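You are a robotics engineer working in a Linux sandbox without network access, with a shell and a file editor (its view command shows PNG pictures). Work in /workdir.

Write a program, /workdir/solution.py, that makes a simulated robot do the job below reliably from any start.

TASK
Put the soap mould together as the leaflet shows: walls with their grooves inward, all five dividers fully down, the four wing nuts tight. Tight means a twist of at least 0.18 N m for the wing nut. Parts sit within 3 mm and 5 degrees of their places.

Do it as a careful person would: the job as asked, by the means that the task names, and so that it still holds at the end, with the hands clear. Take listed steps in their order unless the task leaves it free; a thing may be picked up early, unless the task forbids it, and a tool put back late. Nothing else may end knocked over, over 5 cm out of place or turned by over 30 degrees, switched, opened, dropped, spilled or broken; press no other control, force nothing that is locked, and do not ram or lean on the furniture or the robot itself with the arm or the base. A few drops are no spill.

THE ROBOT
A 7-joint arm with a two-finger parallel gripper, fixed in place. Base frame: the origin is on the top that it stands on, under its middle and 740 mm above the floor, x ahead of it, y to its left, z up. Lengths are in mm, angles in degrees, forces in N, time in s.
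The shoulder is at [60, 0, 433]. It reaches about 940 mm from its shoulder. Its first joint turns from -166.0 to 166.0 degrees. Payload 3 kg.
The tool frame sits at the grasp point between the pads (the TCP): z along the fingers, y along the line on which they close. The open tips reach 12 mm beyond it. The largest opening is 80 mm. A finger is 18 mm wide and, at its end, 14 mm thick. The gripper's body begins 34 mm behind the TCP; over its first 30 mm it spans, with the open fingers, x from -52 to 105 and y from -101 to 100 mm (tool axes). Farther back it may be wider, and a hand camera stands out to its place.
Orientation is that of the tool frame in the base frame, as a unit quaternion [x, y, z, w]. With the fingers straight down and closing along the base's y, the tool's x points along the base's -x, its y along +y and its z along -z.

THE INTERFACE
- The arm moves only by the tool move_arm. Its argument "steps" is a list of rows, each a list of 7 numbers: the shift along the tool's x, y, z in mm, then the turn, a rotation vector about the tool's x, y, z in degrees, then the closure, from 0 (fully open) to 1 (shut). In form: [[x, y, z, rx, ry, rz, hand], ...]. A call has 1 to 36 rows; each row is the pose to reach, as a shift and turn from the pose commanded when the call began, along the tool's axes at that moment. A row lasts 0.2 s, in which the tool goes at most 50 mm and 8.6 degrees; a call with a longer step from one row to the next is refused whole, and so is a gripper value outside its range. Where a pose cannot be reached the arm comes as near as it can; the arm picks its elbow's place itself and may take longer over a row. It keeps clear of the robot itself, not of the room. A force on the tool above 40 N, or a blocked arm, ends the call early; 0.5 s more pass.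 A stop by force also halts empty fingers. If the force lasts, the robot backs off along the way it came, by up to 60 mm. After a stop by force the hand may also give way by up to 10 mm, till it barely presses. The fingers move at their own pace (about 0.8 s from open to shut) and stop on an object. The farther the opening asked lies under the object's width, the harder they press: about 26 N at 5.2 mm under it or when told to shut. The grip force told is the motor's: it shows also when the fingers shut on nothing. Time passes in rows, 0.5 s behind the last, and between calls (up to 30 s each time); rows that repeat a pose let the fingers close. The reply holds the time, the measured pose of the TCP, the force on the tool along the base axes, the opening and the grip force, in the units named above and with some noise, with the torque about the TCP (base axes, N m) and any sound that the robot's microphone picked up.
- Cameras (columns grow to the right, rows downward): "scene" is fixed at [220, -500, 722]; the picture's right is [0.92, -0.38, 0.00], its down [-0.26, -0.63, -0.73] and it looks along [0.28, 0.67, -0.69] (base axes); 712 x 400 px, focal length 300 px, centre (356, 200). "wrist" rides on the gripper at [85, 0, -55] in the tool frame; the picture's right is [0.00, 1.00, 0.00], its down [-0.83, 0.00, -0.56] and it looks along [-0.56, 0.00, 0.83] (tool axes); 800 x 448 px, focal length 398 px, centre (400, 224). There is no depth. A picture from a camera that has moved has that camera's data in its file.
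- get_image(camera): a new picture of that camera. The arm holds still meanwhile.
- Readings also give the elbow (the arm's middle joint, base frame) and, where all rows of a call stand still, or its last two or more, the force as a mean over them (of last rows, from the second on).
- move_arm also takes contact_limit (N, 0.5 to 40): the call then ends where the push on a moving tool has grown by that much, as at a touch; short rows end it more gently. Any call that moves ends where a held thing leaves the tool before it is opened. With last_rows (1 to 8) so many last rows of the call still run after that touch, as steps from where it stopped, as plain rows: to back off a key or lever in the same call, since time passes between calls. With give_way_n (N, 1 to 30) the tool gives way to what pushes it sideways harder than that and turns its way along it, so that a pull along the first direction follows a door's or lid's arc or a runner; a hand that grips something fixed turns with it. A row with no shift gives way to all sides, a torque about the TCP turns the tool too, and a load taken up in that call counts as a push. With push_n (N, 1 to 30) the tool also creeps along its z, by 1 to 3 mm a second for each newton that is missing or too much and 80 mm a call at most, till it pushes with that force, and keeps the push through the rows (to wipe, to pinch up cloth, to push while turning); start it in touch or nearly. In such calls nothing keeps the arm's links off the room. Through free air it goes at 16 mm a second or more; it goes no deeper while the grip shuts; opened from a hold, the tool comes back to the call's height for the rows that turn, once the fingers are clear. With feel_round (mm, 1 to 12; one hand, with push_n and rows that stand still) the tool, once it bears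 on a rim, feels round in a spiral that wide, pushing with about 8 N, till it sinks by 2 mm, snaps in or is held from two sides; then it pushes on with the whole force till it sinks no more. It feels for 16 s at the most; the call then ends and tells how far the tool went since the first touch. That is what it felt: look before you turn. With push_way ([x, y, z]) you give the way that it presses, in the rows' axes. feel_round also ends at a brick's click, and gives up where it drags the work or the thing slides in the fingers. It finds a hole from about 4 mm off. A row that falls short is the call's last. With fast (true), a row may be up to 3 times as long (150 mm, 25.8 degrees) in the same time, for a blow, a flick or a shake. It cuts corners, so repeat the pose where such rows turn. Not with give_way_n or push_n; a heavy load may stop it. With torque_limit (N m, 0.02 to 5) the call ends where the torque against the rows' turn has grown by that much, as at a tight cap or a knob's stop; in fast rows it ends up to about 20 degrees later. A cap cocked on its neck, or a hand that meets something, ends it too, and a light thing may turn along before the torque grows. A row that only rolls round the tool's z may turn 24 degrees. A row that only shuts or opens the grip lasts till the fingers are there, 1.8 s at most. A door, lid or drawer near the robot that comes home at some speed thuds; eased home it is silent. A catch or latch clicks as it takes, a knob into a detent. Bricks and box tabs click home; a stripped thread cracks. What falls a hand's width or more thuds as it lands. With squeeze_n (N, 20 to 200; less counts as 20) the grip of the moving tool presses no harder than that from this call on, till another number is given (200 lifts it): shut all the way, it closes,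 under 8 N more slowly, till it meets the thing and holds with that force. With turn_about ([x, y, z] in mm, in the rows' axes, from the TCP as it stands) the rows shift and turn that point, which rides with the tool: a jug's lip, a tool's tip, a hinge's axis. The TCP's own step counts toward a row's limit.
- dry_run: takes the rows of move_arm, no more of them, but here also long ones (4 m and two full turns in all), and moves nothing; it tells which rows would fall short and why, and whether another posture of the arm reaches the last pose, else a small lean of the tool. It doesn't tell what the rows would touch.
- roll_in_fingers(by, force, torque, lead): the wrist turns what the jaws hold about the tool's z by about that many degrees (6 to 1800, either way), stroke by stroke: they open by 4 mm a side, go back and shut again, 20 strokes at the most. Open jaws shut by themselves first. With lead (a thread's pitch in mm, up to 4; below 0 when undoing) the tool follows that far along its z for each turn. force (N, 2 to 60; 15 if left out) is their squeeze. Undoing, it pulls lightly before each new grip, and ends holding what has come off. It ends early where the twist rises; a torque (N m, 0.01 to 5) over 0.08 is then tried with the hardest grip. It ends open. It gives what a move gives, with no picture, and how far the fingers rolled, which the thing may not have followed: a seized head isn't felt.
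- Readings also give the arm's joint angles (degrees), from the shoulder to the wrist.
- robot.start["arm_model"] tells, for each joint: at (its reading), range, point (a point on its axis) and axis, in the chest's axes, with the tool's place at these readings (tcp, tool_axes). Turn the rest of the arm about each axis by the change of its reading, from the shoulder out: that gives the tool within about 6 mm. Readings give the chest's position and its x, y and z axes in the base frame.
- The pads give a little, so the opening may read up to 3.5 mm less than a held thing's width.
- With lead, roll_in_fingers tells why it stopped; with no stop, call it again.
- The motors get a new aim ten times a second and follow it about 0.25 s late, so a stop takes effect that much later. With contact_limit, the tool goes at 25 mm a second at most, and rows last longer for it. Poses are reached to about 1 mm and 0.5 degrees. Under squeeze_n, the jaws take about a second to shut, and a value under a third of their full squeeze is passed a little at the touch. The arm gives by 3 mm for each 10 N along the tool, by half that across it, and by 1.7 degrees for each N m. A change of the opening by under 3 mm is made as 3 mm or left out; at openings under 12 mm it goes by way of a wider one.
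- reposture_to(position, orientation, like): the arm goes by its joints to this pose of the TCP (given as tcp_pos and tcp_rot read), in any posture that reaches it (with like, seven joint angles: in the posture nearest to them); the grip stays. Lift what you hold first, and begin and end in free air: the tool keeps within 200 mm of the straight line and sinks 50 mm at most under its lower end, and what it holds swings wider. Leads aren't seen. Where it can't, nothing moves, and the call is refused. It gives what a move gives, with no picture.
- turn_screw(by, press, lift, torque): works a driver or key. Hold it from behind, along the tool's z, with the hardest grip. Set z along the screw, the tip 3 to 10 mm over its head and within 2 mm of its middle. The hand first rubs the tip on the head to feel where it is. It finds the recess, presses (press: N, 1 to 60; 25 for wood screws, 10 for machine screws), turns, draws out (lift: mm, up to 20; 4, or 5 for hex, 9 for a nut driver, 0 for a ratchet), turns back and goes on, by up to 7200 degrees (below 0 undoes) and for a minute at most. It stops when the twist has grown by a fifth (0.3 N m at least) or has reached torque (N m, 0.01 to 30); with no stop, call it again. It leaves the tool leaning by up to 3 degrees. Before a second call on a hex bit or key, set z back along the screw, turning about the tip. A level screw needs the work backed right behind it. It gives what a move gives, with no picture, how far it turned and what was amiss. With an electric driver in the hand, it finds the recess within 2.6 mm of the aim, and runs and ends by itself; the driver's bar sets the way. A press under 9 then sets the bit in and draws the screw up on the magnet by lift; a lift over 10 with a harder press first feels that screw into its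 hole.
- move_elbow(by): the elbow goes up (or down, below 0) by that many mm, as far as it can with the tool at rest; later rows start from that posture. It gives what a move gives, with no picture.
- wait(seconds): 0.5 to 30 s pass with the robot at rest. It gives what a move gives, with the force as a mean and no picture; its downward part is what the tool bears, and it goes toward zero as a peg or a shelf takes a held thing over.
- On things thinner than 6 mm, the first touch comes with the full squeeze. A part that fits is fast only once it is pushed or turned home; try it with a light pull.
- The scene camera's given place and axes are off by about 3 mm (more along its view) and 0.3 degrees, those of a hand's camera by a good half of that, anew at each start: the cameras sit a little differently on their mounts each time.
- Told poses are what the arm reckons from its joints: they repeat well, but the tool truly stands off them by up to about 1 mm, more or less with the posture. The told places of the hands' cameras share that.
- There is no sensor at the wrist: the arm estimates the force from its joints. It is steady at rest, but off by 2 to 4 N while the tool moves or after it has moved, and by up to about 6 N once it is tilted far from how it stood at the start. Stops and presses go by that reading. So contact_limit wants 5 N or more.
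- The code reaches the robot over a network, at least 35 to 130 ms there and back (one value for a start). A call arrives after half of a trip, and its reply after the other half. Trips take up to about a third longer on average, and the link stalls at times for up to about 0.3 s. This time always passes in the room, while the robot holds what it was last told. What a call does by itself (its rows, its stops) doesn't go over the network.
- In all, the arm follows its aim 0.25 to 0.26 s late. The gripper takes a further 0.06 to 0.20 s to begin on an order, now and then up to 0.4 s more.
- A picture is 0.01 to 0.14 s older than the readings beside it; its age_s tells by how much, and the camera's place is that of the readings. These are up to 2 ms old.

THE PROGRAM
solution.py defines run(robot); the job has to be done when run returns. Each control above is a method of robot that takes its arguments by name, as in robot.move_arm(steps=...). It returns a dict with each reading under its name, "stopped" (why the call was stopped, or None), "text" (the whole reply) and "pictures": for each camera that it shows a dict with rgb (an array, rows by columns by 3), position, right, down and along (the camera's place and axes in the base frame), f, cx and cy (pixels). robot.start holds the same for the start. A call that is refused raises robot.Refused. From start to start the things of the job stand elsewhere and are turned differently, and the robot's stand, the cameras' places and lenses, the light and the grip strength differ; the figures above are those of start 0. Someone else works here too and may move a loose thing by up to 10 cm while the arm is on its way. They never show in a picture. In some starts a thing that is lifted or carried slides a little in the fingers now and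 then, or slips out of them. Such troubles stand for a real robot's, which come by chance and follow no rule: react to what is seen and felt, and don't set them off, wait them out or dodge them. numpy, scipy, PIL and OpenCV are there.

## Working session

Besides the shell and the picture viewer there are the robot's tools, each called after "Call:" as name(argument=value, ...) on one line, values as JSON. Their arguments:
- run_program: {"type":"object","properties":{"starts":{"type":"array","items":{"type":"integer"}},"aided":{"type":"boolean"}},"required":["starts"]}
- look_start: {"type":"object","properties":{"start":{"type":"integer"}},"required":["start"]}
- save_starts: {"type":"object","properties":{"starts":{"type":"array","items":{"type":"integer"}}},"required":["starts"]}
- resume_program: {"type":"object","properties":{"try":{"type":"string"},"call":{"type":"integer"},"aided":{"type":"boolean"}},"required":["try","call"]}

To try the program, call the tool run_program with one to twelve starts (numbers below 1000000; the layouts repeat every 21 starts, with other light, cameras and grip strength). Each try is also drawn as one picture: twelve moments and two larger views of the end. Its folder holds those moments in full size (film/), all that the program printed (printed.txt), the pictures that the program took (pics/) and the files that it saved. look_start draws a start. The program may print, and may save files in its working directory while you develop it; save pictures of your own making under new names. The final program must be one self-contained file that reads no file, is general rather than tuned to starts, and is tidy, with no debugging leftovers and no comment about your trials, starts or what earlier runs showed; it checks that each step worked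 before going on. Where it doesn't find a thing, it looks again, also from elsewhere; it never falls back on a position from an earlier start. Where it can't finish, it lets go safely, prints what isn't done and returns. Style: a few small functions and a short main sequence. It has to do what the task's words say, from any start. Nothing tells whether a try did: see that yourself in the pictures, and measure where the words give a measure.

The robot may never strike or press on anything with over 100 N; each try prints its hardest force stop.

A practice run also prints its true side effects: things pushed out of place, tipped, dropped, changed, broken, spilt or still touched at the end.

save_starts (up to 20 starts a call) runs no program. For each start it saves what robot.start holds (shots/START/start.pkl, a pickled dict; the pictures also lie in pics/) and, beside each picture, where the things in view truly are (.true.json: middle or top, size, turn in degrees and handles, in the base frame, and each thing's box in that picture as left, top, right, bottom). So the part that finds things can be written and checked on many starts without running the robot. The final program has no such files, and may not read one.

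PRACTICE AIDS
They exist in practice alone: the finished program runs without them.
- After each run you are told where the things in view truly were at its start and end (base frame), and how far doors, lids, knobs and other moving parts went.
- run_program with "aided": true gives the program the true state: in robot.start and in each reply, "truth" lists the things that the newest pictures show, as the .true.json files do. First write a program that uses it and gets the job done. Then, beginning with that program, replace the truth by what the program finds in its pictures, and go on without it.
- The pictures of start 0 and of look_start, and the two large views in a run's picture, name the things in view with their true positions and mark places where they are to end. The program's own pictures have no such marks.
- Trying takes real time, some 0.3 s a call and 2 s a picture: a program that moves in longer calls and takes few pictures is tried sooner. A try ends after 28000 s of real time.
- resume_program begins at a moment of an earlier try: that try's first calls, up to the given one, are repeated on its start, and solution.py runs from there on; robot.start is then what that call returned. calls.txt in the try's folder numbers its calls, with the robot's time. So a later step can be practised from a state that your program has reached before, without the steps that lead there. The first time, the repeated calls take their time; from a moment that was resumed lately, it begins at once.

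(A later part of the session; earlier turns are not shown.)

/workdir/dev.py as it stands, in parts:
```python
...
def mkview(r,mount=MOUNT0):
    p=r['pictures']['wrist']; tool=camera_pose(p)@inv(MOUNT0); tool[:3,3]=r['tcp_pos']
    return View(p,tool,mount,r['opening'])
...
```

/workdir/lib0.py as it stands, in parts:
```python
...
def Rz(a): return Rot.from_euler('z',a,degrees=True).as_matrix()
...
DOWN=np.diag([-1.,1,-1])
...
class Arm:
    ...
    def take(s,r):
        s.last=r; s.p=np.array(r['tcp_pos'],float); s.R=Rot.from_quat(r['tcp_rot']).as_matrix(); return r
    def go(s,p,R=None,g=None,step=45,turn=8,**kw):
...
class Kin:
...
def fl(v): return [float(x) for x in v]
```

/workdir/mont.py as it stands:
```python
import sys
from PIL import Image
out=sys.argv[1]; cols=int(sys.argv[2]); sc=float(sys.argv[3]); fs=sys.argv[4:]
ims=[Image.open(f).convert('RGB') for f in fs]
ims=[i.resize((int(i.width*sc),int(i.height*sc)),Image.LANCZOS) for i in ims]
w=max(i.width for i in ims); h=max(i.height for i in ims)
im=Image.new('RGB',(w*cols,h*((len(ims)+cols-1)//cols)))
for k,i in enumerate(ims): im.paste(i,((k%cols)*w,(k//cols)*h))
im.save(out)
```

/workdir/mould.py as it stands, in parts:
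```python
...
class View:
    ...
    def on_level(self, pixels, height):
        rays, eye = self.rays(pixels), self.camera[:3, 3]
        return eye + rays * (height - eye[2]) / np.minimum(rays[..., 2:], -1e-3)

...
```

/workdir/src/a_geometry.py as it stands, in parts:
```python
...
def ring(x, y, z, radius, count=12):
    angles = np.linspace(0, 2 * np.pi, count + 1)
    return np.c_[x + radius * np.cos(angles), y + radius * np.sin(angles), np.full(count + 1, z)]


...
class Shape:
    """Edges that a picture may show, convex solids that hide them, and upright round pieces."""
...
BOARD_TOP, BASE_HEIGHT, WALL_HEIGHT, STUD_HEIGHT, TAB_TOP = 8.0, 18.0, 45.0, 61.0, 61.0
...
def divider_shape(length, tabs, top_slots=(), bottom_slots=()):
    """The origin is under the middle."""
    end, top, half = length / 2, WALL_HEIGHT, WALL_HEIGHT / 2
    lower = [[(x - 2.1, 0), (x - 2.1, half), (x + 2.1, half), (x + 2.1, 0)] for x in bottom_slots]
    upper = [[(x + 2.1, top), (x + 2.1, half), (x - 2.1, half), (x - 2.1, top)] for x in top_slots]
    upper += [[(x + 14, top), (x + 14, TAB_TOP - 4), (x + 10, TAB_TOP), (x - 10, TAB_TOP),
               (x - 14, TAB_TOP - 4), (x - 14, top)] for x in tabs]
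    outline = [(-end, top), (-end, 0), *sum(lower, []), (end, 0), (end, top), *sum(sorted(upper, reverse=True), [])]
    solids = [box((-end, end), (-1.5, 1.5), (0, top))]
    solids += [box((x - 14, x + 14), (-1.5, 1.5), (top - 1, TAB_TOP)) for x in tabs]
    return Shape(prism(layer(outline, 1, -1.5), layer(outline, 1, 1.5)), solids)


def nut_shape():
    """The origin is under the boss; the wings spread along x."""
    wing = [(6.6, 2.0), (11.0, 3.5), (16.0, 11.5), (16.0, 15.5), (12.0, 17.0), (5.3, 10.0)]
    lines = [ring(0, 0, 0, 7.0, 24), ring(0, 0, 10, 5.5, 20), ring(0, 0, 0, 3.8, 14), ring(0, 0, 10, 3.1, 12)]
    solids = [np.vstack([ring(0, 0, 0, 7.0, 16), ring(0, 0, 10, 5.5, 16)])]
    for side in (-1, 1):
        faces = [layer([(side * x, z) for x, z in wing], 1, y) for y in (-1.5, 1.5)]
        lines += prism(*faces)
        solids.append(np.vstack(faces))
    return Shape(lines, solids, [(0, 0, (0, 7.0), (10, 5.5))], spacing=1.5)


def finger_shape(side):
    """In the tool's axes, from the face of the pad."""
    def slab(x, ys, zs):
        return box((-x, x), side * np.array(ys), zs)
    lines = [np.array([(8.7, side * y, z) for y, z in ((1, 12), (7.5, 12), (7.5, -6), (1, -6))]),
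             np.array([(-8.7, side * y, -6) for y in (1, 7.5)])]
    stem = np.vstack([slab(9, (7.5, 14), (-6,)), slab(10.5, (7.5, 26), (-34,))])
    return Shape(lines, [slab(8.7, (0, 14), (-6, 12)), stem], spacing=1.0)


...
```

View /workdir/pics/a.png

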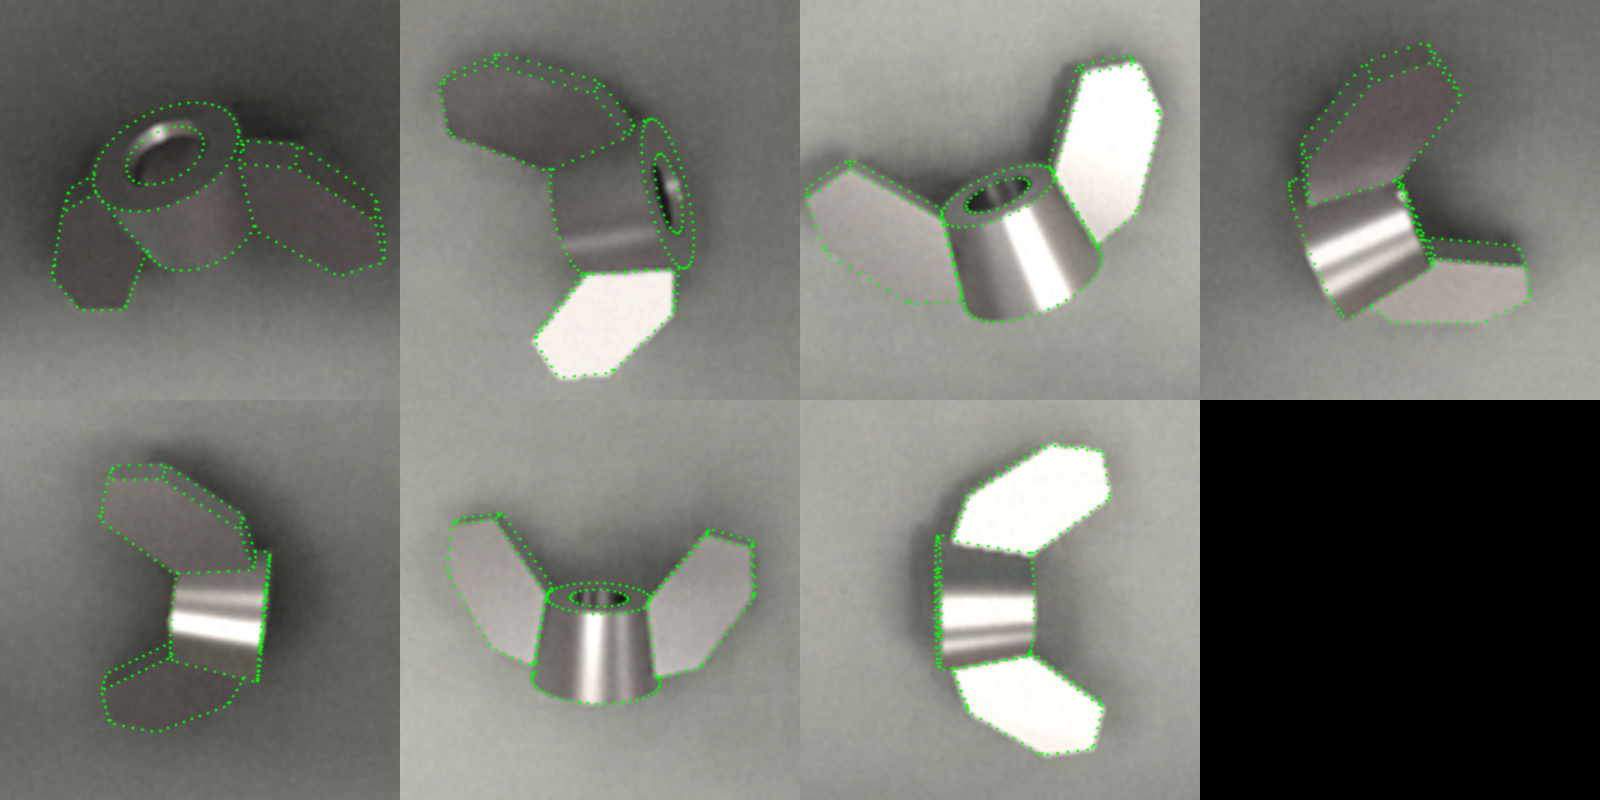

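```bash
cd /workdir; python3 - <<'E'
import re
s=open('src/a_geometry.py').read()
s=s.replace("wing = [(6.6, 2.0), (11.0, 3.5), (16.0, 11.5), (16.0, 15.5), (12.0, 17.0), (5.3, 10.0)]","wing = [(6.6, 1.4), (11.1, 3.0), (16.0, 10.9), (15.5, 16.1), (10.9, 17.0), (5.3, 9.4)]")
s=s.replace("ring(0, 0, 0, 7.0, 24), ring(0, 0, 10, 5.5, 20), ring(0, 0, 0, 3.8, 14), ring(0, 0, 10, 3.1, 12)","ring(0, 0, 0, 6.9, 24), ring(0, 0, 9.1, 5.5, 20), ring(0, 0, 0, 3.8, 14), ring(0, 0, 9.1, 3.1, 12)")
s=s.replace("[ring(0, 0, 0, 7.0, 16), ring(0, 0, 10, 5.5, 16)]","[ring(0, 0, 0, 6.9, 16), ring(0, 0, 9.1, 5.5, 16)]").replace("(0, 0, (0, 7.0), (10, 5.5))","(0, 0, (0, 6.9), (9.1, 5.5))")
s=s.replace("end, top, half = length / 2, WALL_HEIGHT, WALL_HEIGHT / 2","end, top, half = length / 2, 44.0, 22.0")
s=s.replace("""    lines = [np.array([(8.7, side * y, z) for y, z in ((1, 12), (7.5, 12), (7.5, -6), (1, -6))]),
             np.array([(-8.7, side * y, -6) for y in (1, 7.5)])]
    stem = np.vstack([slab(9, (7.5, 14), (-6,)), slab(10.5, (7.5, 26), (-34,))])
    return Shape(lines, [slab(8.7, (0, 14), (-6, 12)), stem], spacing=1.0)""","""    lines = [np.array([(8.55, side * y, z) for y, z in ((1, 9.65), (9.4, 9.65), (9.4, -5.3), (2, -5.3))]),
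             np.array([(-7.95, side * y, -5.85) for y in (2, 7)])]
    stem = np.vstack([slab(8, (8, 14), (-4,)), slab(10.5, (8, 26), (-34,))])
    return Shape(lines, [slab(7.9, (0, 14), (-5.3, 9.65)) + (0.3, 0, 0), stem], spacing=1.0)""")
open('src/a_geometry.py','w').write(s)
E
grep -A3 -E '^(wall|ldiv|cdiv|end)' runs/006_start11/printed.txt | grep -v '^rep' | cut -c1-170; python3 mont.py pics/a.png 3 0.6 geo/{14,15,16,17,18,19}.png
```

```text
wall [804. 300.  91.]
refused it found no way there; nothing moved
go [803.9 300.   90.6] -> [718.0, 294.9, 93.9] None [25.4, 83.4, -8.5, 29.2, 13.1, 88.2, 1.6] [0.9, 0.6, 1.4] []
go [803.9 300.  160. ] -> [718.5, 294.3, 95.2] None [25.3, 83.5, -8.5, 28.9, 13.0, 88.4, 1.5] [0.6, 0.6, 1.3] []
wall [801. 225. 105.]
refused it found no way there; nothing moved
go [801.5 225.  105.4] -> [719.0, 293.5, 95.2] None [25.2, 83.5, -8.4, 28.8, 13.2, 88.4, 1.9] [0.2, 1.2, 1.7] []
wall [804. 150.  91.]
refused it found no way there; nothing moved
go [803.9 150.   90.6] -> [721.5, 284.1, 95.8] None [24.0, 85.6, -8.1, 24.8, 12.8, 90.6, 2.6] [-0.4, 0.6, 2.7] []
go [803.9 150.  160. ] -> [726.1, 274.5, 99.4] None [23.1, 85.7, -8.2, 24.1, 13.0, 91.2, 2.8] [-0.6, 0.6, 0.7] []
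wall [770. 267.  98.]
go [770.  267.   98.1] -> [770.1, 267.3, 98.2] None [19.4, 64.1, -0.4, 68.2, 14.2, 45.2, 99.3] [-0.1, -0.8, 0.9] []
go [770. 267. 160.] -> [769.5, 266.9, 159.3] None [19.7, 56.5, -1.0, 72.5, 14.1, 48.6, 100.0] [-0.3, 0.7, 0.5] []
wall [770. 193.  98.]
go [770.  193.   98.1] -> [770.8, 193.6, 98.1] None [16.7, 62.8, 0.5, 69.1, -12.9, 51.6, -64.8] [0.2, 0.1, 1.0] []
go [770. 193. 160.] -> [769.1, 192.8, 160.0] None [16.3, 55.1, 1.1, 73.6, -12.8, 54.8, -65.4] [-0.1, -0.2, -0.3] []
ldiv [648. 225. 123.]
go [647.8 225.  122.5] -> [647.7, 224.9, 122.5] None [21.9, 40.1, -1.2, 113.8, -9.1, 17.0, 29.6] [-0.1, 0.0, 0.6] []
ldiv [689. 225. 134.]
go [689.1 225.  133.9] -> [689.4, 225.3, 134.0] None [18.8, 45.2, 1.0, 97.6, -1.3, 37.1, -159.4] [-0.2, -0.3, 1.0] []
cdiv [245. 311. 116.]
go [245.  311.5 115.7] -> [245.6, 311.3, 115.2] None [0.3, 30.5, 42.7, 151.5, -76.5, 20.6, -155.8] [-0.7, 0.0, 1.3] []
end [245. 139. 118.]
refused it found no way there; nothing moved
go [245.  138.7 117.7] -> [243.3, 138.6, 119.1] None [-45.7, 34.9, 42.4, 160.7, -151.6, 6.0, -126.5] [-0.5, 0.7, 0.1] []
end [245.  88. 140.]
refused it found no way there; nothing moved
go [245.   87.7 140.5] -> [244.9, 120.5, 126.2] None [-74.4, 41.9, 55.2, 171.6, -139.1, 25.9, -92.6] [-0.3, -0.7, 1.2] []
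nut99 [502. 379.  50.]
```

View /workdir/pics/a.png

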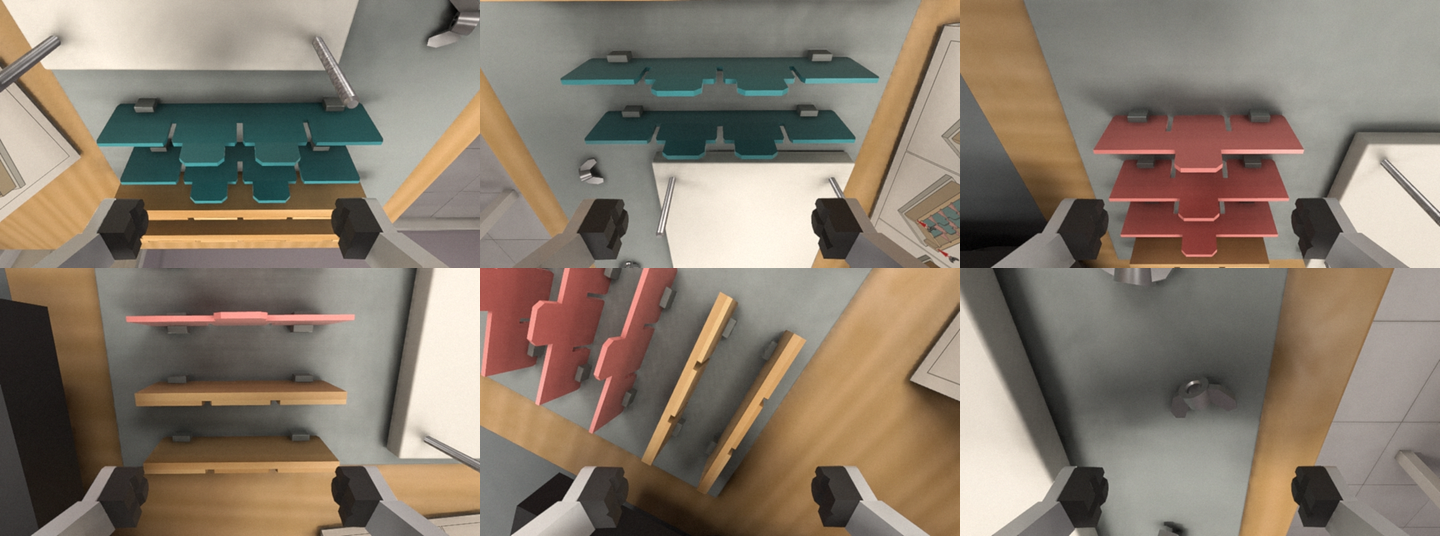

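```bash
cd /workdir; cat > solution.py <<'E'
import sys; sys.path.insert(0,'/workdir')
from lib0 import *
import pickle
def run(robot):
    a=Arm(robot); k=Kin(robot.start); shots=[]
    c=robot.start['pictures']['scene']; C=np.array(c['position']); al=np.array(c['along']); dn=np.array(c['down'])
    d=al-0.33*dn; d/=np.linalg.norm(d)
    p=C+d*330; print(p,d)
    z=np.array([0,0,-1.]); z-=d*(z@d); z/=np.linalg.norm(z)
    R0=np.c_[np.cross(-d,z),-d,z]
    p=p+z*70
    a.go([450,300,420],DOWN)
    for ang in (0,-45,-90,-135,-180):
        R=R0@Rz(ang)
        r=robot.dry_run(steps=[fl(np.r_[a.R.T@(p-a.p),Rot.from_matrix(a.R.T@R).as_rotvec(degrees=True),0])]); print(r)
        a.go(p,R); w=a.take(robot.wait(seconds=0.5))
        shots.append({**w,**robot.get_image(camera='scene')})
    pickle.dump(shots,open('hand.pkl','wb'))
    r=robot.dry_run(steps=[[0,0,0,0,0,0,0],[0,600,0,0,0,0,0],[600,600,0,0,0,0,0]]); print(r)
E
python3 - <<'E'
from dev import *
S=pickle.load(open('geo.pkl','rb')); m=pickle.load(open('m11.pkl','rb'))
v=mkview(S[35][1],m)
print('plinth',v.on_level(np.array([[271,632-403],[542,632-403],[276,620-403],[534,620-403],[276,760-403]])/.9,100))
v=mkview(S[33][1],m); w=mkview(S[34][1],m)
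print('leaf foot',v.on_level(np.array([[270,176]])/.9,1),w.on_level(np.array([[905-720,40]])/.9,1), 'table edge', v.on_level(np.array([[545,0],[718,310]])/.9,0),'board',w.on_level(np.array([[1376-720,250],[1168-720,366]])/.9,8))
E
```

```text
plinth [[ 151.24  213.14  100.  ]
 [ 149.23 -128.86  100.  ]
 [ 170.06  204.23  100.  ]
 [ 168.18 -113.75  100.  ]
 [-125.69  245.02  100.  ]]
leaf foot [[324.19  18.8    1.  ]] [[320.29  18.13   1.  ]] table edge [[310.09 431.91   0.  ]
 [779.5  443.7    0.  ]] board [[858.27 407.26   8.  ]
 [858.03  97.03   8.  ]]
```

Call:
run_program(starts=[11])

```text
start 11: the program ran to its end; ended at 18 s after 22 calls; force stops 0; side effects: none; picture: runs/007_start11/film.png
truly, at the start (base frame, mm): long wall middle [825.0, 225.0, 31.0], turned -90.0 degrees; end wall middle [245.0, 163.0, 31.0], turned -180.0 degrees; long wall middle [770.0, 225.0, 31.0], turned -90.0 degrees; end wall middle [245.0, 115.0, 31.0], turned -180.0 degrees; long divider middle [718.0, 225.0, 39.0], turned -90.0 degrees; long divider middle [673.0, 225.0, 39.0], turned -90.0 degrees; cross divider middle [245.0, 211.0, 39.0], turned 180.0 degrees; cross divider middle [245.0, 256.0, 39.0], turned -180.0 degrees; cross divider middle [245.0, 301.0, 39.0], turned -180.0 degrees; wing nut middle [422.0, 358.0, 14.0], turned -96.0 degrees; wing nut middle [479.0, 379.0, 14.0], turned 109.0 degrees; wing nut middle [608.0, 354.0, 13.0], turned 1.0 degrees; wing nut middle [298.0, 402.0, 13.0], turned -123.0 degrees; soap mould board middle [500.0, 250.0, 10.0], turned -180.0 degrees; mould base middle [500.0, 195.0, 48.0], turned 180.0 degrees; leaflet middle [542.0, -54.0, 133.0], turned -174.0 degrees
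truly, at the end (base frame, mm): long wall middle [825.0, 225.0, 31.0], turned -90.0 degrees; end wall middle [245.0, 163.0, 31.0], turned -180.0 degrees; long wall middle [770.0, 225.0, 31.0], turned -90.0 degrees; end wall middle [245.0, 115.0, 31.0], turned -180.0 degrees; long divider middle [718.0, 225.0, 39.0], turned -90.0 degrees; long divider middle [673.0, 225.0, 39.0], turned -90.0 degrees; cross divider middle [245.0, 211.0, 39.0], turned 180.0 degrees; cross divider middle [245.0, 256.0, 39.0], turned -180.0 degrees; cross divider middle [245.0, 301.0, 39.0], turned -180.0 degrees; wing nut middle [422.0, 358.0, 14.0], turned -96.0 degrees; wing nut middle [479.0, 379.0, 14.0], turned 109.0 degrees; wing nut middle [608.0, 354.0, 13.0], turned 1.0 degrees; wing nut middle [298.0, 402.0, 13.0], turned -123.0 degrees
[237.57613254 261.6296363  431.62013921] [ 0.56841252 -0.72233444 -0.39387837]
go [450 300 420] -> [450.2, 299.9, 420.3] None [37.4, -8.7, 0.1, 130.3, 0.0, 58.4, 37.5] [0.5, -0.6, 1.5] []
{'stopped': None, 'text': 'every row is in reach', 'every row is in reach': '', 'pictures': {}}
go [220.5 283.3 367.3] -> [220.3, 283.3, 366.6] None [56.6, -39.3, -5.6, 167.2, 25.4, 48.9, -2.6] [1.1, 0.8, 0.4] []
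{'stopped': None, 'text': 'every row is in reach', 'every row is in reach': '', 'pictures': {}}
go [220.5 283.3 367.3] -> [220.7, 283.4, 367.2] None [64.7, -40.1, -14.5, 167.3, 17.9, 47.5, -42.1] [-0.1, 1.3, 1.8] []
{'stopped': None, 'text': 'every row is in reach', 'every row is in reach': '', 'pictures': {}}
go [220.5 283.3 367.3] -> [220.6, 283.3, 367.0] None [73.6, -42.8, -24.8, 168.2, 8.0, 45.3, -79.9] [0.2, -0.3, 1.8] []
{'stopped': None, 'text': 'every row is in reach', 'every row is in reach': '', 'pictures': {}}
go [220.5 283.3 367.3] -> [220.7, 283.5, 367.3] None [81.6, -45.9, -34.5, 168.1, -2.4, 45.3, -117.4] [0.4, -1.2, 2.0] []
{'stopped': None, 'text': 'every row is in reach', 'every row is in reach': '', 'pictures': {}}
go [220.5 283.3 367.3] -> [220.5, 282.9, 367.7] None [89.8, -50.9, -44.6, 167.7, -14.9, 46.9, -153.3] [1.8, 0.7, 1.3] []
{'stopped': None, 'text': 'would fall short: row 3 (row 3: joint 7 at its end (1 is at the shoulder); short by 289.0 mm and 0.0 degrees; no clear posture reaches the last pose from here)', 'would fall short': 'row 3 (row 3: joint 7 at its end (1 is at the shoulder); short by 289.0 mm and 0.0 degrees; no clear posture reaches the last pose from here)', 'pictures': {}}
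```

```bash
cd /workdir && ls -la && cat src/a_geometry.py
```

```text
total 38864
drwxr-xr-x  9 agent agent     4096 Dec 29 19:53 .
drwxr-xr-x 22 root  root      4096 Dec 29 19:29 ..
drwxr-xr-x  2 agent agent     4096 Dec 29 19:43 __pycache__
-rw-r--r--  1 agent agent     2748 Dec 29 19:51 dev.py
drwxr-xr-x  2 agent agent     4096 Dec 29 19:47 geo
-rw-r--r--  1 agent agent 39682024 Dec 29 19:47 geo.pkl
-rw-r--r--  1 agent agent     3034 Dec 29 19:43 lib0.py
-rw-r--r--  1 agent agent      278 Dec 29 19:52 m11.pkl
-rw-r--r--  1 agent agent      429 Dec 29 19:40 mont.py
-rw-r--r--  1 agent agent    15590 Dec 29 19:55 mould.py
-rw-r--r--  1 agent agent      278 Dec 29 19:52 nut117.pkl
-rw-r--r--  1 agent agent      278 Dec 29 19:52 nut99.pkl
drwxr-xr-x  2 agent agent     4096 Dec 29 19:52 pics
-rw-r--r--  1 agent agent     1151 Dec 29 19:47 rect.py
drwxr-xr-x  7 agent agent     4096 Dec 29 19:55 runs
drwxr-xr-x 41 agent agent     4096 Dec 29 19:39 shots
-rw-r--r--  1 agent agent      885 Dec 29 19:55 solution.py
drwxr-xr-x  2 agent agent     4096 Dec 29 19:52 src
drwxr-xr-x  3 agent agent     4096 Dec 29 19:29 start0
-rw-r--r--  1 agent agent      729 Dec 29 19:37 summ.py
-rw-r--r--  1 agent agent     1576 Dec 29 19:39 summ2.py
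-rw-r--r--  1 agent agent      815 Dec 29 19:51 t1.py
-rw-r--r--  1 agent agent     1320 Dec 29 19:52 t2.py
-rw-r--r--  1 agent agent     2729 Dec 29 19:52 t3.py
-rw-r--r--  1 agent agent      541 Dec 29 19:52 t4.py
-rw-r--r--  1 agent agent     1846 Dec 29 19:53 t5.py
"""Puts the soap mould together: long walls, end walls, long dividers, cross dividers, wing nuts.

Lengths are in mm and angles in degrees; poses are 4 x 4 matrices in the robot's base frame.
Every part is found and measured by fitting the edges of its model to the hand camera's pictures.
"""
import itertools

import cv2
import numpy as np
from numpy.linalg import inv, norm
from scipy.spatial import ConvexHull
from scipy.spatial.transform import Rotation


class Trouble(Exception):
    """A step did not work."""


# ---------------------------------------------------------------- poses

def shift(x=0.0, y=0.0, z=0.0):
    pose = np.eye(4)
    pose[:3, 3] = x, y, z
    return pose


def turn(x=0.0, y=0.0, z=0.0):
    pose = np.eye(4)
    pose[:3, :3] = Rotation.from_rotvec([x, y, z], degrees=True).as_matrix()
    return pose


def twist(row):
    """The pose for a shift and a rotation vector."""
    return shift(*row[:3]) @ turn(*row[3:6])


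def as_row(pose):
    return np.r_[pose[:3, 3], Rotation.from_matrix(pose[:3, :3]).as_rotvec(degrees=True)]


def carry(pose, points):
    return np.asarray(points, float) @ pose[:3, :3].T + pose[:3, 3]


def heading(pose):
    return np.degrees(np.arctan2(pose[1, 0], pose[0, 0]))


def tilt(pose):
    return np.degrees(np.arccos(np.clip(pose[2, 2], -1, 1)))


def unit(vectors):
    return vectors / np.maximum(norm(vectors, axis=-1, keepdims=True), 1e-9)


# ---------------------------------------------------------------- models

def box(xs, ys, zs):
    return np.array(list(itertools.product(xs, ys, zs)), float)


def ring(x, y, z, radius, count=12):
    angles = np.linspace(0, 2 * np.pi, count + 1)
    return np.c_[x + radius * np.cos(angles), y + radius * np.sin(angles), np.full(count + 1, z)]


def layer(outline, axis, level):
    return np.insert(np.array(outline + outline[:1], float), axis, level, axis=1)


def prism(near, far):
    """The edges of a prism between two closed outlines."""
    return [near, far] + [np.array(pair) for pair in zip(near[:-1], far[:-1])]


class Shape:
    """Edges that a picture may show, convex solids that hide them, and upright round pieces."""

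    def __init__(self, lines, solids, rounds=(), spacing=3.0):
        points, tangents = [], []
        for line in lines:
            for a, b in zip(line[:-1], line[1:]):
                count = int(norm(b - a) / spacing + 0.6)
                points += [a + (b - a) * (k + 0.5) / count for k in range(count)]
                tangents += [unit(b - a)] * count
        self.points, self.tangents = np.array(points).reshape(-1, 3), np.array(tangents).reshape(-1, 3)
        self.faces = [np.unique(ConvexHull(solid).equations.round(5), axis=0) for solid in solids]
        self.corners = np.vstack(solids)
        self.middle = (self.corners.min(0) + self.corners.max(0)) / 2
        self.rounds, self.spacing = rounds, spacing

    def outline(self, eye):
        """Points and tangents on the edges, with the flanks of the round pieces as seen from eye."""
        points, tangents = [self.points], [self.tangents]
        for x, y, (z0, r0), (z1, r1) in self.rounds:
            away = eye[:2] - (x, y)
            reach = (r0 + (r1 - r0) * (eye[2] - z0) / (z1 - z0)) / max(norm(away), 1e-6)
            if abs(reach) >= 1:
                continue
            for side in (-1, 1):
                angle = np.arctan2(away[1], away[0]) + side * np.arccos(reach)
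                a, b = (np.array([x + r * np.cos(angle), y + r * np.sin(angle), z]) for z, r in ((z0, r0), (z1, r1)))
                share = np.arange(0.5, (z1 - z0) / self.spacing) * self.spacing / (z1 - z0)
                points.append(a + share[:, None] * (b - a))
                tangents.append(np.tile(unit(b - a), (len(share), 1)))
        return np.vstack(points), np.vstack(tangents)

    def hides(self, points, eye, skin=0.15):
        """For each point: does the line from it to eye pass through the shape?"""
        hidden = np.zeros(len(points), bool)
        for faces in self.faces:
            depth = points @ faces[:, :3].T + faces[:, 3] + skin
            rate = (eye - points) @ faces[:, :3].T
            cut = -depth / np.where(abs(rate) < 1e-9, 1e-9, rate)
            enter = np.where(rate < -1e-9, cut, 0).max(1).clip(0)
            leave = np.where(rate >= -1e-9, cut, 1).min(1).clip(None, 1)
            hidden |= enter < leave
        return hidden

    def depth(self, points):
        """For each point: about how far it lies outside the shape (below 0: inside)."""
        return np.min([(points @ faces[:, :3].T + faces[:, 3]).max(1) for faces in self.faces], axis=0)


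BOARD_TOP, BASE_HEIGHT, WALL_HEIGHT, STUD_HEIGHT, TAB_TOP = 8.0, 18.0, 45.0, 61.0, 61.0
STUD_X, STUD_Y, WALL_Y, END_X, LONG_Y, CROSS_X = 112.0, 74.0, 72.0, 98.5, 21.5, 48.0
STUDS = [(x, y) for x in (STUD_X, -STUD_X) for y in (STUD_Y, -STUD_Y)]


def base_shape():
    """The origin is the middle of the plate's top."""
    rim = [(-131, -91), (131, -91), (131, 91), (-131, 91)]
    lines = [layer(rim, 2, 0)] + [ring(x, y, STUD_HEIGHT, 2.8, 8) for x, y in STUDS]
    solids = [box((-131, 131), (-91, 91), (-BASE_HEIGHT, 0))]
    solids += [np.vstack([ring(x, y, z, 2.9, 8) for z in (0, STUD_HEIGHT)]) for x, y in STUDS]
    return Shape(lines, solids, [(x, y, (0, 3.0), (STUD_HEIGHT, 3.0)) for x, y in STUDS])


def wall_shape(length, thickness, depth, grooves, holes=()):
    """The origin is under the middle; the grooves, as (x, width), open toward +y."""
    front, floor, end = thickness / 2, thickness / 2 - depth, length / 2

    def plan(flare):
        corners = [(end, front), (end, -front), (-end, -front), (-end, front)]
        for x, width in grooves:
            half = width / 2 + flare
            corners += [(x - half, front), (x - half, floor), (x + half, floor), (x + half, front)]
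        return corners

    lines = prism(layer(plan(0), 2, 0), layer(plan(0), 2, WALL_HEIGHT))
    lines[1] = layer(plan(1), 2, WALL_HEIGHT)
    lines += [ring(x, y, z, 4.0, 8) for x, y in holes for z in (0, WALL_HEIGHT)]
    lands = [-end] + [x + side * width / 2 for x, width in grooves for side in (-1, 1)] + [end]
    solids = [box((-end, end), (-front, floor), (0, WALL_HEIGHT))]
    solids += [box(lands[k:k + 2], (floor - 1, front), (0, WALL_HEIGHT)) for k in range(0, len(lands), 2)]
    return Shape(lines, solids)


def divider_shape(length, tabs, top_slots=(), bottom_slots=()):
    """The origin is under the middle."""
    end, top, half = length / 2, 44.0, 22.0
    lower = [[(x - 2.1, 0), (x - 2.1, half), (x + 2.1, half), (x + 2.1, 0)] for x in bottom_slots]
    upper = [[(x + 2.1, top), (x + 2.1, half), (x - 2.1, half), (x - 2.1, top)] for x in top_slots]
    upper += [[(x + 14, top), (x + 14, TAB_TOP - 4), (x + 10, TAB_TOP), (x - 10, TAB_TOP),
               (x - 14, TAB_TOP - 4), (x - 14, top)] for x in tabs]
    outline = [(-end, top), (-end, 0), *sum(lower, []), (end, 0), (end, top), *sum(sorted(upper, reverse=True), [])]
    solids = [box((-end, end), (-1.5, 1.5), (0, top))]
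    solids += [box((x - 14, x + 14), (-1.5, 1.5), (top - 1, TAB_TOP)) for x in tabs]
    return Shape(prism(layer(outline, 1, -1.5), layer(outline, 1, 1.5)), solids)


def nut_shape():
    """The origin is under the boss; the wings spread along x."""
    wing = [(6.6, 1.4), (11.1, 3.0), (16.0, 10.9), (15.5, 16.1), (10.9, 17.0), (5.3, 9.4)]
    lines = [ring(0, 0, 0, 6.9, 24), ring(0, 0, 9.1, 5.5, 20), ring(0, 0, 0, 3.8, 14), ring(0, 0, 9.1, 3.1, 12)]
    solids = [np.vstack([ring(0, 0, 0, 6.9, 16), ring(0, 0, 9.1, 5.5, 16)])]
    for side in (-1, 1):
        faces = [layer([(side * x, z) for x, z in wing], 1, y) for y in (-1.5, 1.5)]
        lines += prism(*faces)
        solids.append(np.vstack(faces))
    return Shape(lines, solids, [(0, 0, (0, 6.9), (9.1, 5.5))], spacing=1.5)


def finger_shape(side):
    """In the tool's axes, from the face of the pad."""
    def slab(x, ys, zs):
        return box((-x, x), side * np.array(ys), zs)
    lines = [np.array([(8.55, side * y, z) for y, z in ((1, 9.65), (9.4, 9.65), (9.4, -5.3), (2, -5.3))]),
             np.array([(-7.95, side * y, -5.85) for y in (2, 7)])]
    stem = np.vstack([slab(8, (8, 14), (-4,)), slab(10.5, (8, 26), (-34,))])
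    return Shape(lines, [slab(7.9, (0, 14), (-5.3, 9.65)) + (0.3, 0, 0), stem], spacing=1.0)


BASE = base_shape()
LONG_WALL = wall_shape(244, 18, 4, [(-END_X, 9), (-CROSS_X, 4), (0, 4), (CROSS_X, 4), (END_X, 9)],
                       [(x, WALL_Y - STUD_Y) for x in (-STUD_X, STUD_X)])
END_WALL = wall_shape(132, 8, 3, [(-LONG_Y, 4), (LONG_Y, 4)])
LONG_DIVIDER = divider_shape(194, (-24, 24), top_slots=(-CROSS_X, 0, CROSS_X))
CROSS_DIVIDER = divider_shape(132, (0,), bottom_slots=(-LONG_Y, LONG_Y))
NUT = nut_shape()
FINGERS = {side: finger_shape(side) for side in (-1, 1)}


class Thing:
    """A shape at a pose."""

    def __init__(self, shape, pose):
        self.shape, self.pose = shape, pose

    @property
    def middle(self):
        return carry(self.pose, self.shape.middle)
```

```bash
cd /workdir && cat src/b_vision.py && cat dev.py
```

```text
# ---------------------------------------------------------------- pictures and edge fitting

def camera_pose(picture):
    pose = shift(*picture["position"])
    axes = np.array([picture["right"], picture["down"], picture["along"]]).T
    pose[:3, :3] = Rotation.from_matrix(axes).as_matrix()
    return pose


class View:
    """One picture, with the pose of the tool and of the camera on it."""

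    def __init__(self, picture, tool, mount, opening):
        self.rgb = picture["rgb"].astype(np.float32)
        self.smooth = cv2.GaussianBlur(self.rgb, (0, 0), 0.7)
        self.focal, self.centre = picture["f"], np.array([picture["cx"], picture["cy"]]) - 0.5
        self.size = np.array(self.rgb.shape[1::-1])
        self.tool, self.mount = tool, mount
        self.fingers = [Thing(FINGERS[side], tool @ shift(y=side * opening / 2)) for side in (-1, 1)]

    @property
    def camera(self):
        return self.tool @ self.mount

    def project(self, points):
        local = carry(inv(self.camera), points)
        depth = np.where(local[..., 2:] > 1, local[..., 2:], 1e-3)
        return self.focal * local[..., :2] / depth + self.centre

    def rays(self, pixels):
        flat = (np.asarray(pixels, float) - self.centre) / self.focal
        return unit(np.concatenate([flat, np.ones_like(flat[..., :1])], -1)) @ self.camera[:3, :3].T

    def on_level(self, pixels, height):
        rays, eye = self.rays(pixels), self.camera[:3, 3]
        return eye + rays * (height - eye[2]) / np.minimum(rays[..., 2:], -1e-3)

    def inside(self, pixels, margin=4):
        return ((pixels > margin) & (pixels < self.size - 1 - margin)).all(-1)

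    def sample(self, pixels, image=None):
        image = self.smooth if image is None else image
        flat = pixels.reshape(len(pixels), -1, 2).astype(np.float32)
        values = cv2.remap(image, flat, None, cv2.INTER_LINEAR, borderMode=cv2.BORDER_REPLICATE)
        return values.reshape(pixels.shape[:-1] + image.shape[2:])

    def clear(self, points, others, skin=-1.0):
        """For each point: is it in the picture, with no finger or other thing before it?"""
        seen = self.inside(self.project(points))
        for other in others:
            back = inv(other.pose)
            seen[seen] = ~other.shape.hides(carry(back, points[seen]), carry(back, self.camera[:3, 3]), skin)
        return seen

    def edges(self, thing, others=()):
        """The thing's visible edge points: in its own frame, as pixels, and their normals in the picture."""
        eye = carry(inv(thing.pose), self.camera[:3, 3])
        points, tangents = thing.shape.outline(eye)
        placed = carry(thing.pose, points)
        pixels = self.project(placed)
        along = self.project(carry(thing.pose, points + tangents * 0.1)) - pixels
        seen = ~thing.shape.hides(points, eye) & (norm(np.cross(unit(points - eye), tangents), axis=1) > 0.2)
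        seen[seen] = self.clear(placed[seen], [f for f in self.fingers if f is not thing])
        seen[seen] = self.clear(placed[seen], others, skin=0.4)
        along = unit(along[seen])
        return points[seen], pixels[seen], np.c_[-along[:, 1], along[:, 0]]

    def contrast(self, pixels, normals, reach):
        """Offsets along the normals, and how sharp a step the picture has there (0 to 1)."""
        offsets = np.arange(-reach - 4, reach + 4.1, 0.5)
        tangents = np.c_[normals[:, 1], -normals[:, 0]]
        grid = (pixels[:, None, None] + offsets[None, :, None, None] * normals[:, None, None]
                + np.array([-1.5, 0, 1.5])[None, None, :, None] * tangents[:, None, None])
        colours = self.sample(grid).mean(2)
        slope = colours[:, 2:] - colours[:, :-2]
        sharp = norm(slope[:, 6:-6] - (slope[:, :-12] + slope[:, 12:]) / 2, axis=2)
        steep = norm(slope[:, 6:-6], axis=2)
        level = 1.5 + 0.025 * norm(colours[:, 7:-7], axis=2)
        step = np.minimum(steep, sharp)
        return offsets[7:-7], steep, step ** 2 / (step ** 2 + level ** 2)

    def match(self, pixels, normals, reach):
        """For each edge point the likeliest step in the picture: its offset and its weight."""
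        offsets, steep, quality = self.contrast(pixels, normals, reach + 0.5)
        peak = (steep[:, 1:-1] >= steep[:, :-2]) & (steep[:, 1:-1] > steep[:, 2:])
        worth = peak * quality[:, 1:-1] * np.exp(-(offsets[1:-1] / reach) ** 2)
        rows, best = np.arange(len(pixels)), worth.argmax(1) + 1
        before, at, after = (steep[rows, best + k] for k in (-1, 0, 1))
        fine = (0.25 * (after - before) / np.maximum(2 * at - before - after, 1e-6)).clip(-0.25, 0.25)
        return offsets[best] + fine, quality[rows, best] * peak.any(1)


def slopes(view, pose, points, normals):
    """How far edge points move along their normals for small shifts and turns of their own frame."""
    relative = inv(view.camera) @ pose
    local = carry(relative, points)
    pull = np.c_[normals, -(normals * local[:, :2]).sum(1) / local[:, 2]] * view.focal / local[:, 2:]
    own = pull @ relative[:3, :3]
    return np.c_[own, np.radians(np.cross(points, own))]


def observe(view, thing, others, reach):
    """Edge points with their normals, the offsets to the picture's edges and robust weights."""
    points, pixels, normals = view.edges(thing, others)
    if not len(points):
        return points, normals, np.zeros(0), np.zeros(0)
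    offsets, quality = view.match(pixels, normals, reach)
    return points, normals, offsets, quality / (1 + (offsets / (0.45 * reach)) ** 2)


def fit(thing, views, slack, others=(), reaches=(6, 4, 3, 2, 1.5, 1.5)):
    """Moves the thing onto the pictures' edges; slack is the doubt in its six own coordinates."""
    first, stiffness = thing.pose, 1 / np.square(np.array(slack, float) + 1e-4)
    for reach in reaches:
        matrix, right = np.diag(stiffness), -stiffness * as_row(inv(first) @ thing.pose)
        for view in views:
            points, normals, offsets, weights = observe(view, thing, others, reach)
            rows = slopes(view, thing.pose, points, normals)
            matrix, right = matrix + rows.T @ (rows * weights[:, None]), right + rows.T @ (weights * offsets)
        thing.pose = thing.pose @ twist(np.linalg.solve(matrix, right))
    return support(thing, views, others)


def support(thing, views, others=(), reach=1.5):
    """The share of the thing's visible edges that the pictures bear out."""
    weights = np.concatenate([observe(view, thing, others, reach)[3] for view in views])
    return weights.sum() / (len(weights) + 10)


import pickle,sys,time,json,glob,os,importlib
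import numpy as np,cv2
np.set_printoptions(precision=2,suppress=True,linewidth=170)
src=''.join(open(f).read() for f in sorted(glob.glob('/workdir/src/*.py')))
open('/workdir/mould.py','w').write(src)
sys.path.insert(0,'/workdir')
import mould as M
from mould import *
def overlay(view,things,sc=2,crop=None,others=()):
    im=cv2.resize(view.rgb.astype(np.uint8)[...,::-1],None,fx=sc,fy=sc,interpolation=cv2.INTER_CUBIC)
    allpx=[]
    for t in things:
        pts,px,nm=view.edges(t,[o for o in list(things)+list(others) if o is not t])
        allpx.append(px)
        for p in px: cv2.circle(im,tuple(((p+.5)*sc*8-4).round().astype(int)),6,(0,255,0),-1,cv2.LINE_AA,3)
    if crop:
        c=(np.vstack(allpx).mean(0)*sc).astype(int) if len(np.vstack(allpx)) else np.array([400,224])*sc
        im=cv2.getRectSubPix(im,(crop,crop),(float(c[0]),float(c[1])))
    return im
def sheet(ims,cols,name='/workdir/pics/a.png'):
    h=max(i.shape[0] for i in ims); w=max(i.shape[1] for i in ims)
    out=np.zeros((h*((len(ims)+cols-1)//cols),w*cols,3),np.uint8)
    for k,i in enumerate(ims): out[(k//cols)*h:(k//cols)*h+i.shape[0],(k%cols)*w:(k%cols)*w+i.shape[1]]=i
    cv2.imwrite(name,out)
MOUNT0=shift(85,0,-55.3)@turn(y=-34.2)@turn(z=90)
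def mkview(r,mount=MOUNT0):
    p=r['pictures']['wrist']; tool=camera_pose(p)@inv(MOUNT0); tool[:3,3]=r['tcp_pos']
    return View(p,tool,mount,r['opening'])
def bundle(views,things,slacks,reaches=(8,6,4,3,2,2,1.5,1.5),vs=(0.3,0.3,0.3,.03,.03,.03),ms=(3,3,3,.3,.3,.3),others=()):
    n=6*(1+len(things)+len(views))
    sig=np.r_[ms,np.ravel(slacks),np.tile(vs,len(views))]+1e-4; total=np.zeros(n)
    for reach in reaches:
        A=np.diag(1/sig**2); b=-total/sig**2; res=[]
        for i,v in enumerate(views):
            for j,t in enumerate(things):
                pts,nm,off,w=observe(v,t,[o for o in list(things)+list(others) if o is not t],reach)
                if not len(pts): continue
                J=np.zeros((len(pts),n))
                J[:,:6]=-slopes(v,v.camera,carry(inv(v.camera)@t.pose,pts),nm)
                J[:,6+6*j:12+6*j]=slopes(v,t.pose,pts,nm)
                k=6*(1+len(things)+i)
                J[:,k:k+6]=-slopes(v,v.tool,carry(inv(v.tool)@t.pose,pts),nm)
                A+=J.T@(J*w[:,None]); b+=J.T@(w*off); res.append((w*off**2).sum()/w.sum() if w.sum()>0 else 0)
        d=np.linalg.solve(A,b); total+=d
        m=views[0].mount@twist(d[:6])
        for j,t in enumerate(things): t.pose=t.pose@twist(d[6+6*j:12+6*j])
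        for i,v in enumerate(views):
            k=6*(1+len(things)+i); v.mount=m; v.tool=v.tool@twist(d[k:k+6])
    return total.reshape(-1,6),np.sqrt(np.diag(inv(A))).reshape(-1,6),np.sqrt(np.mean(res))
```

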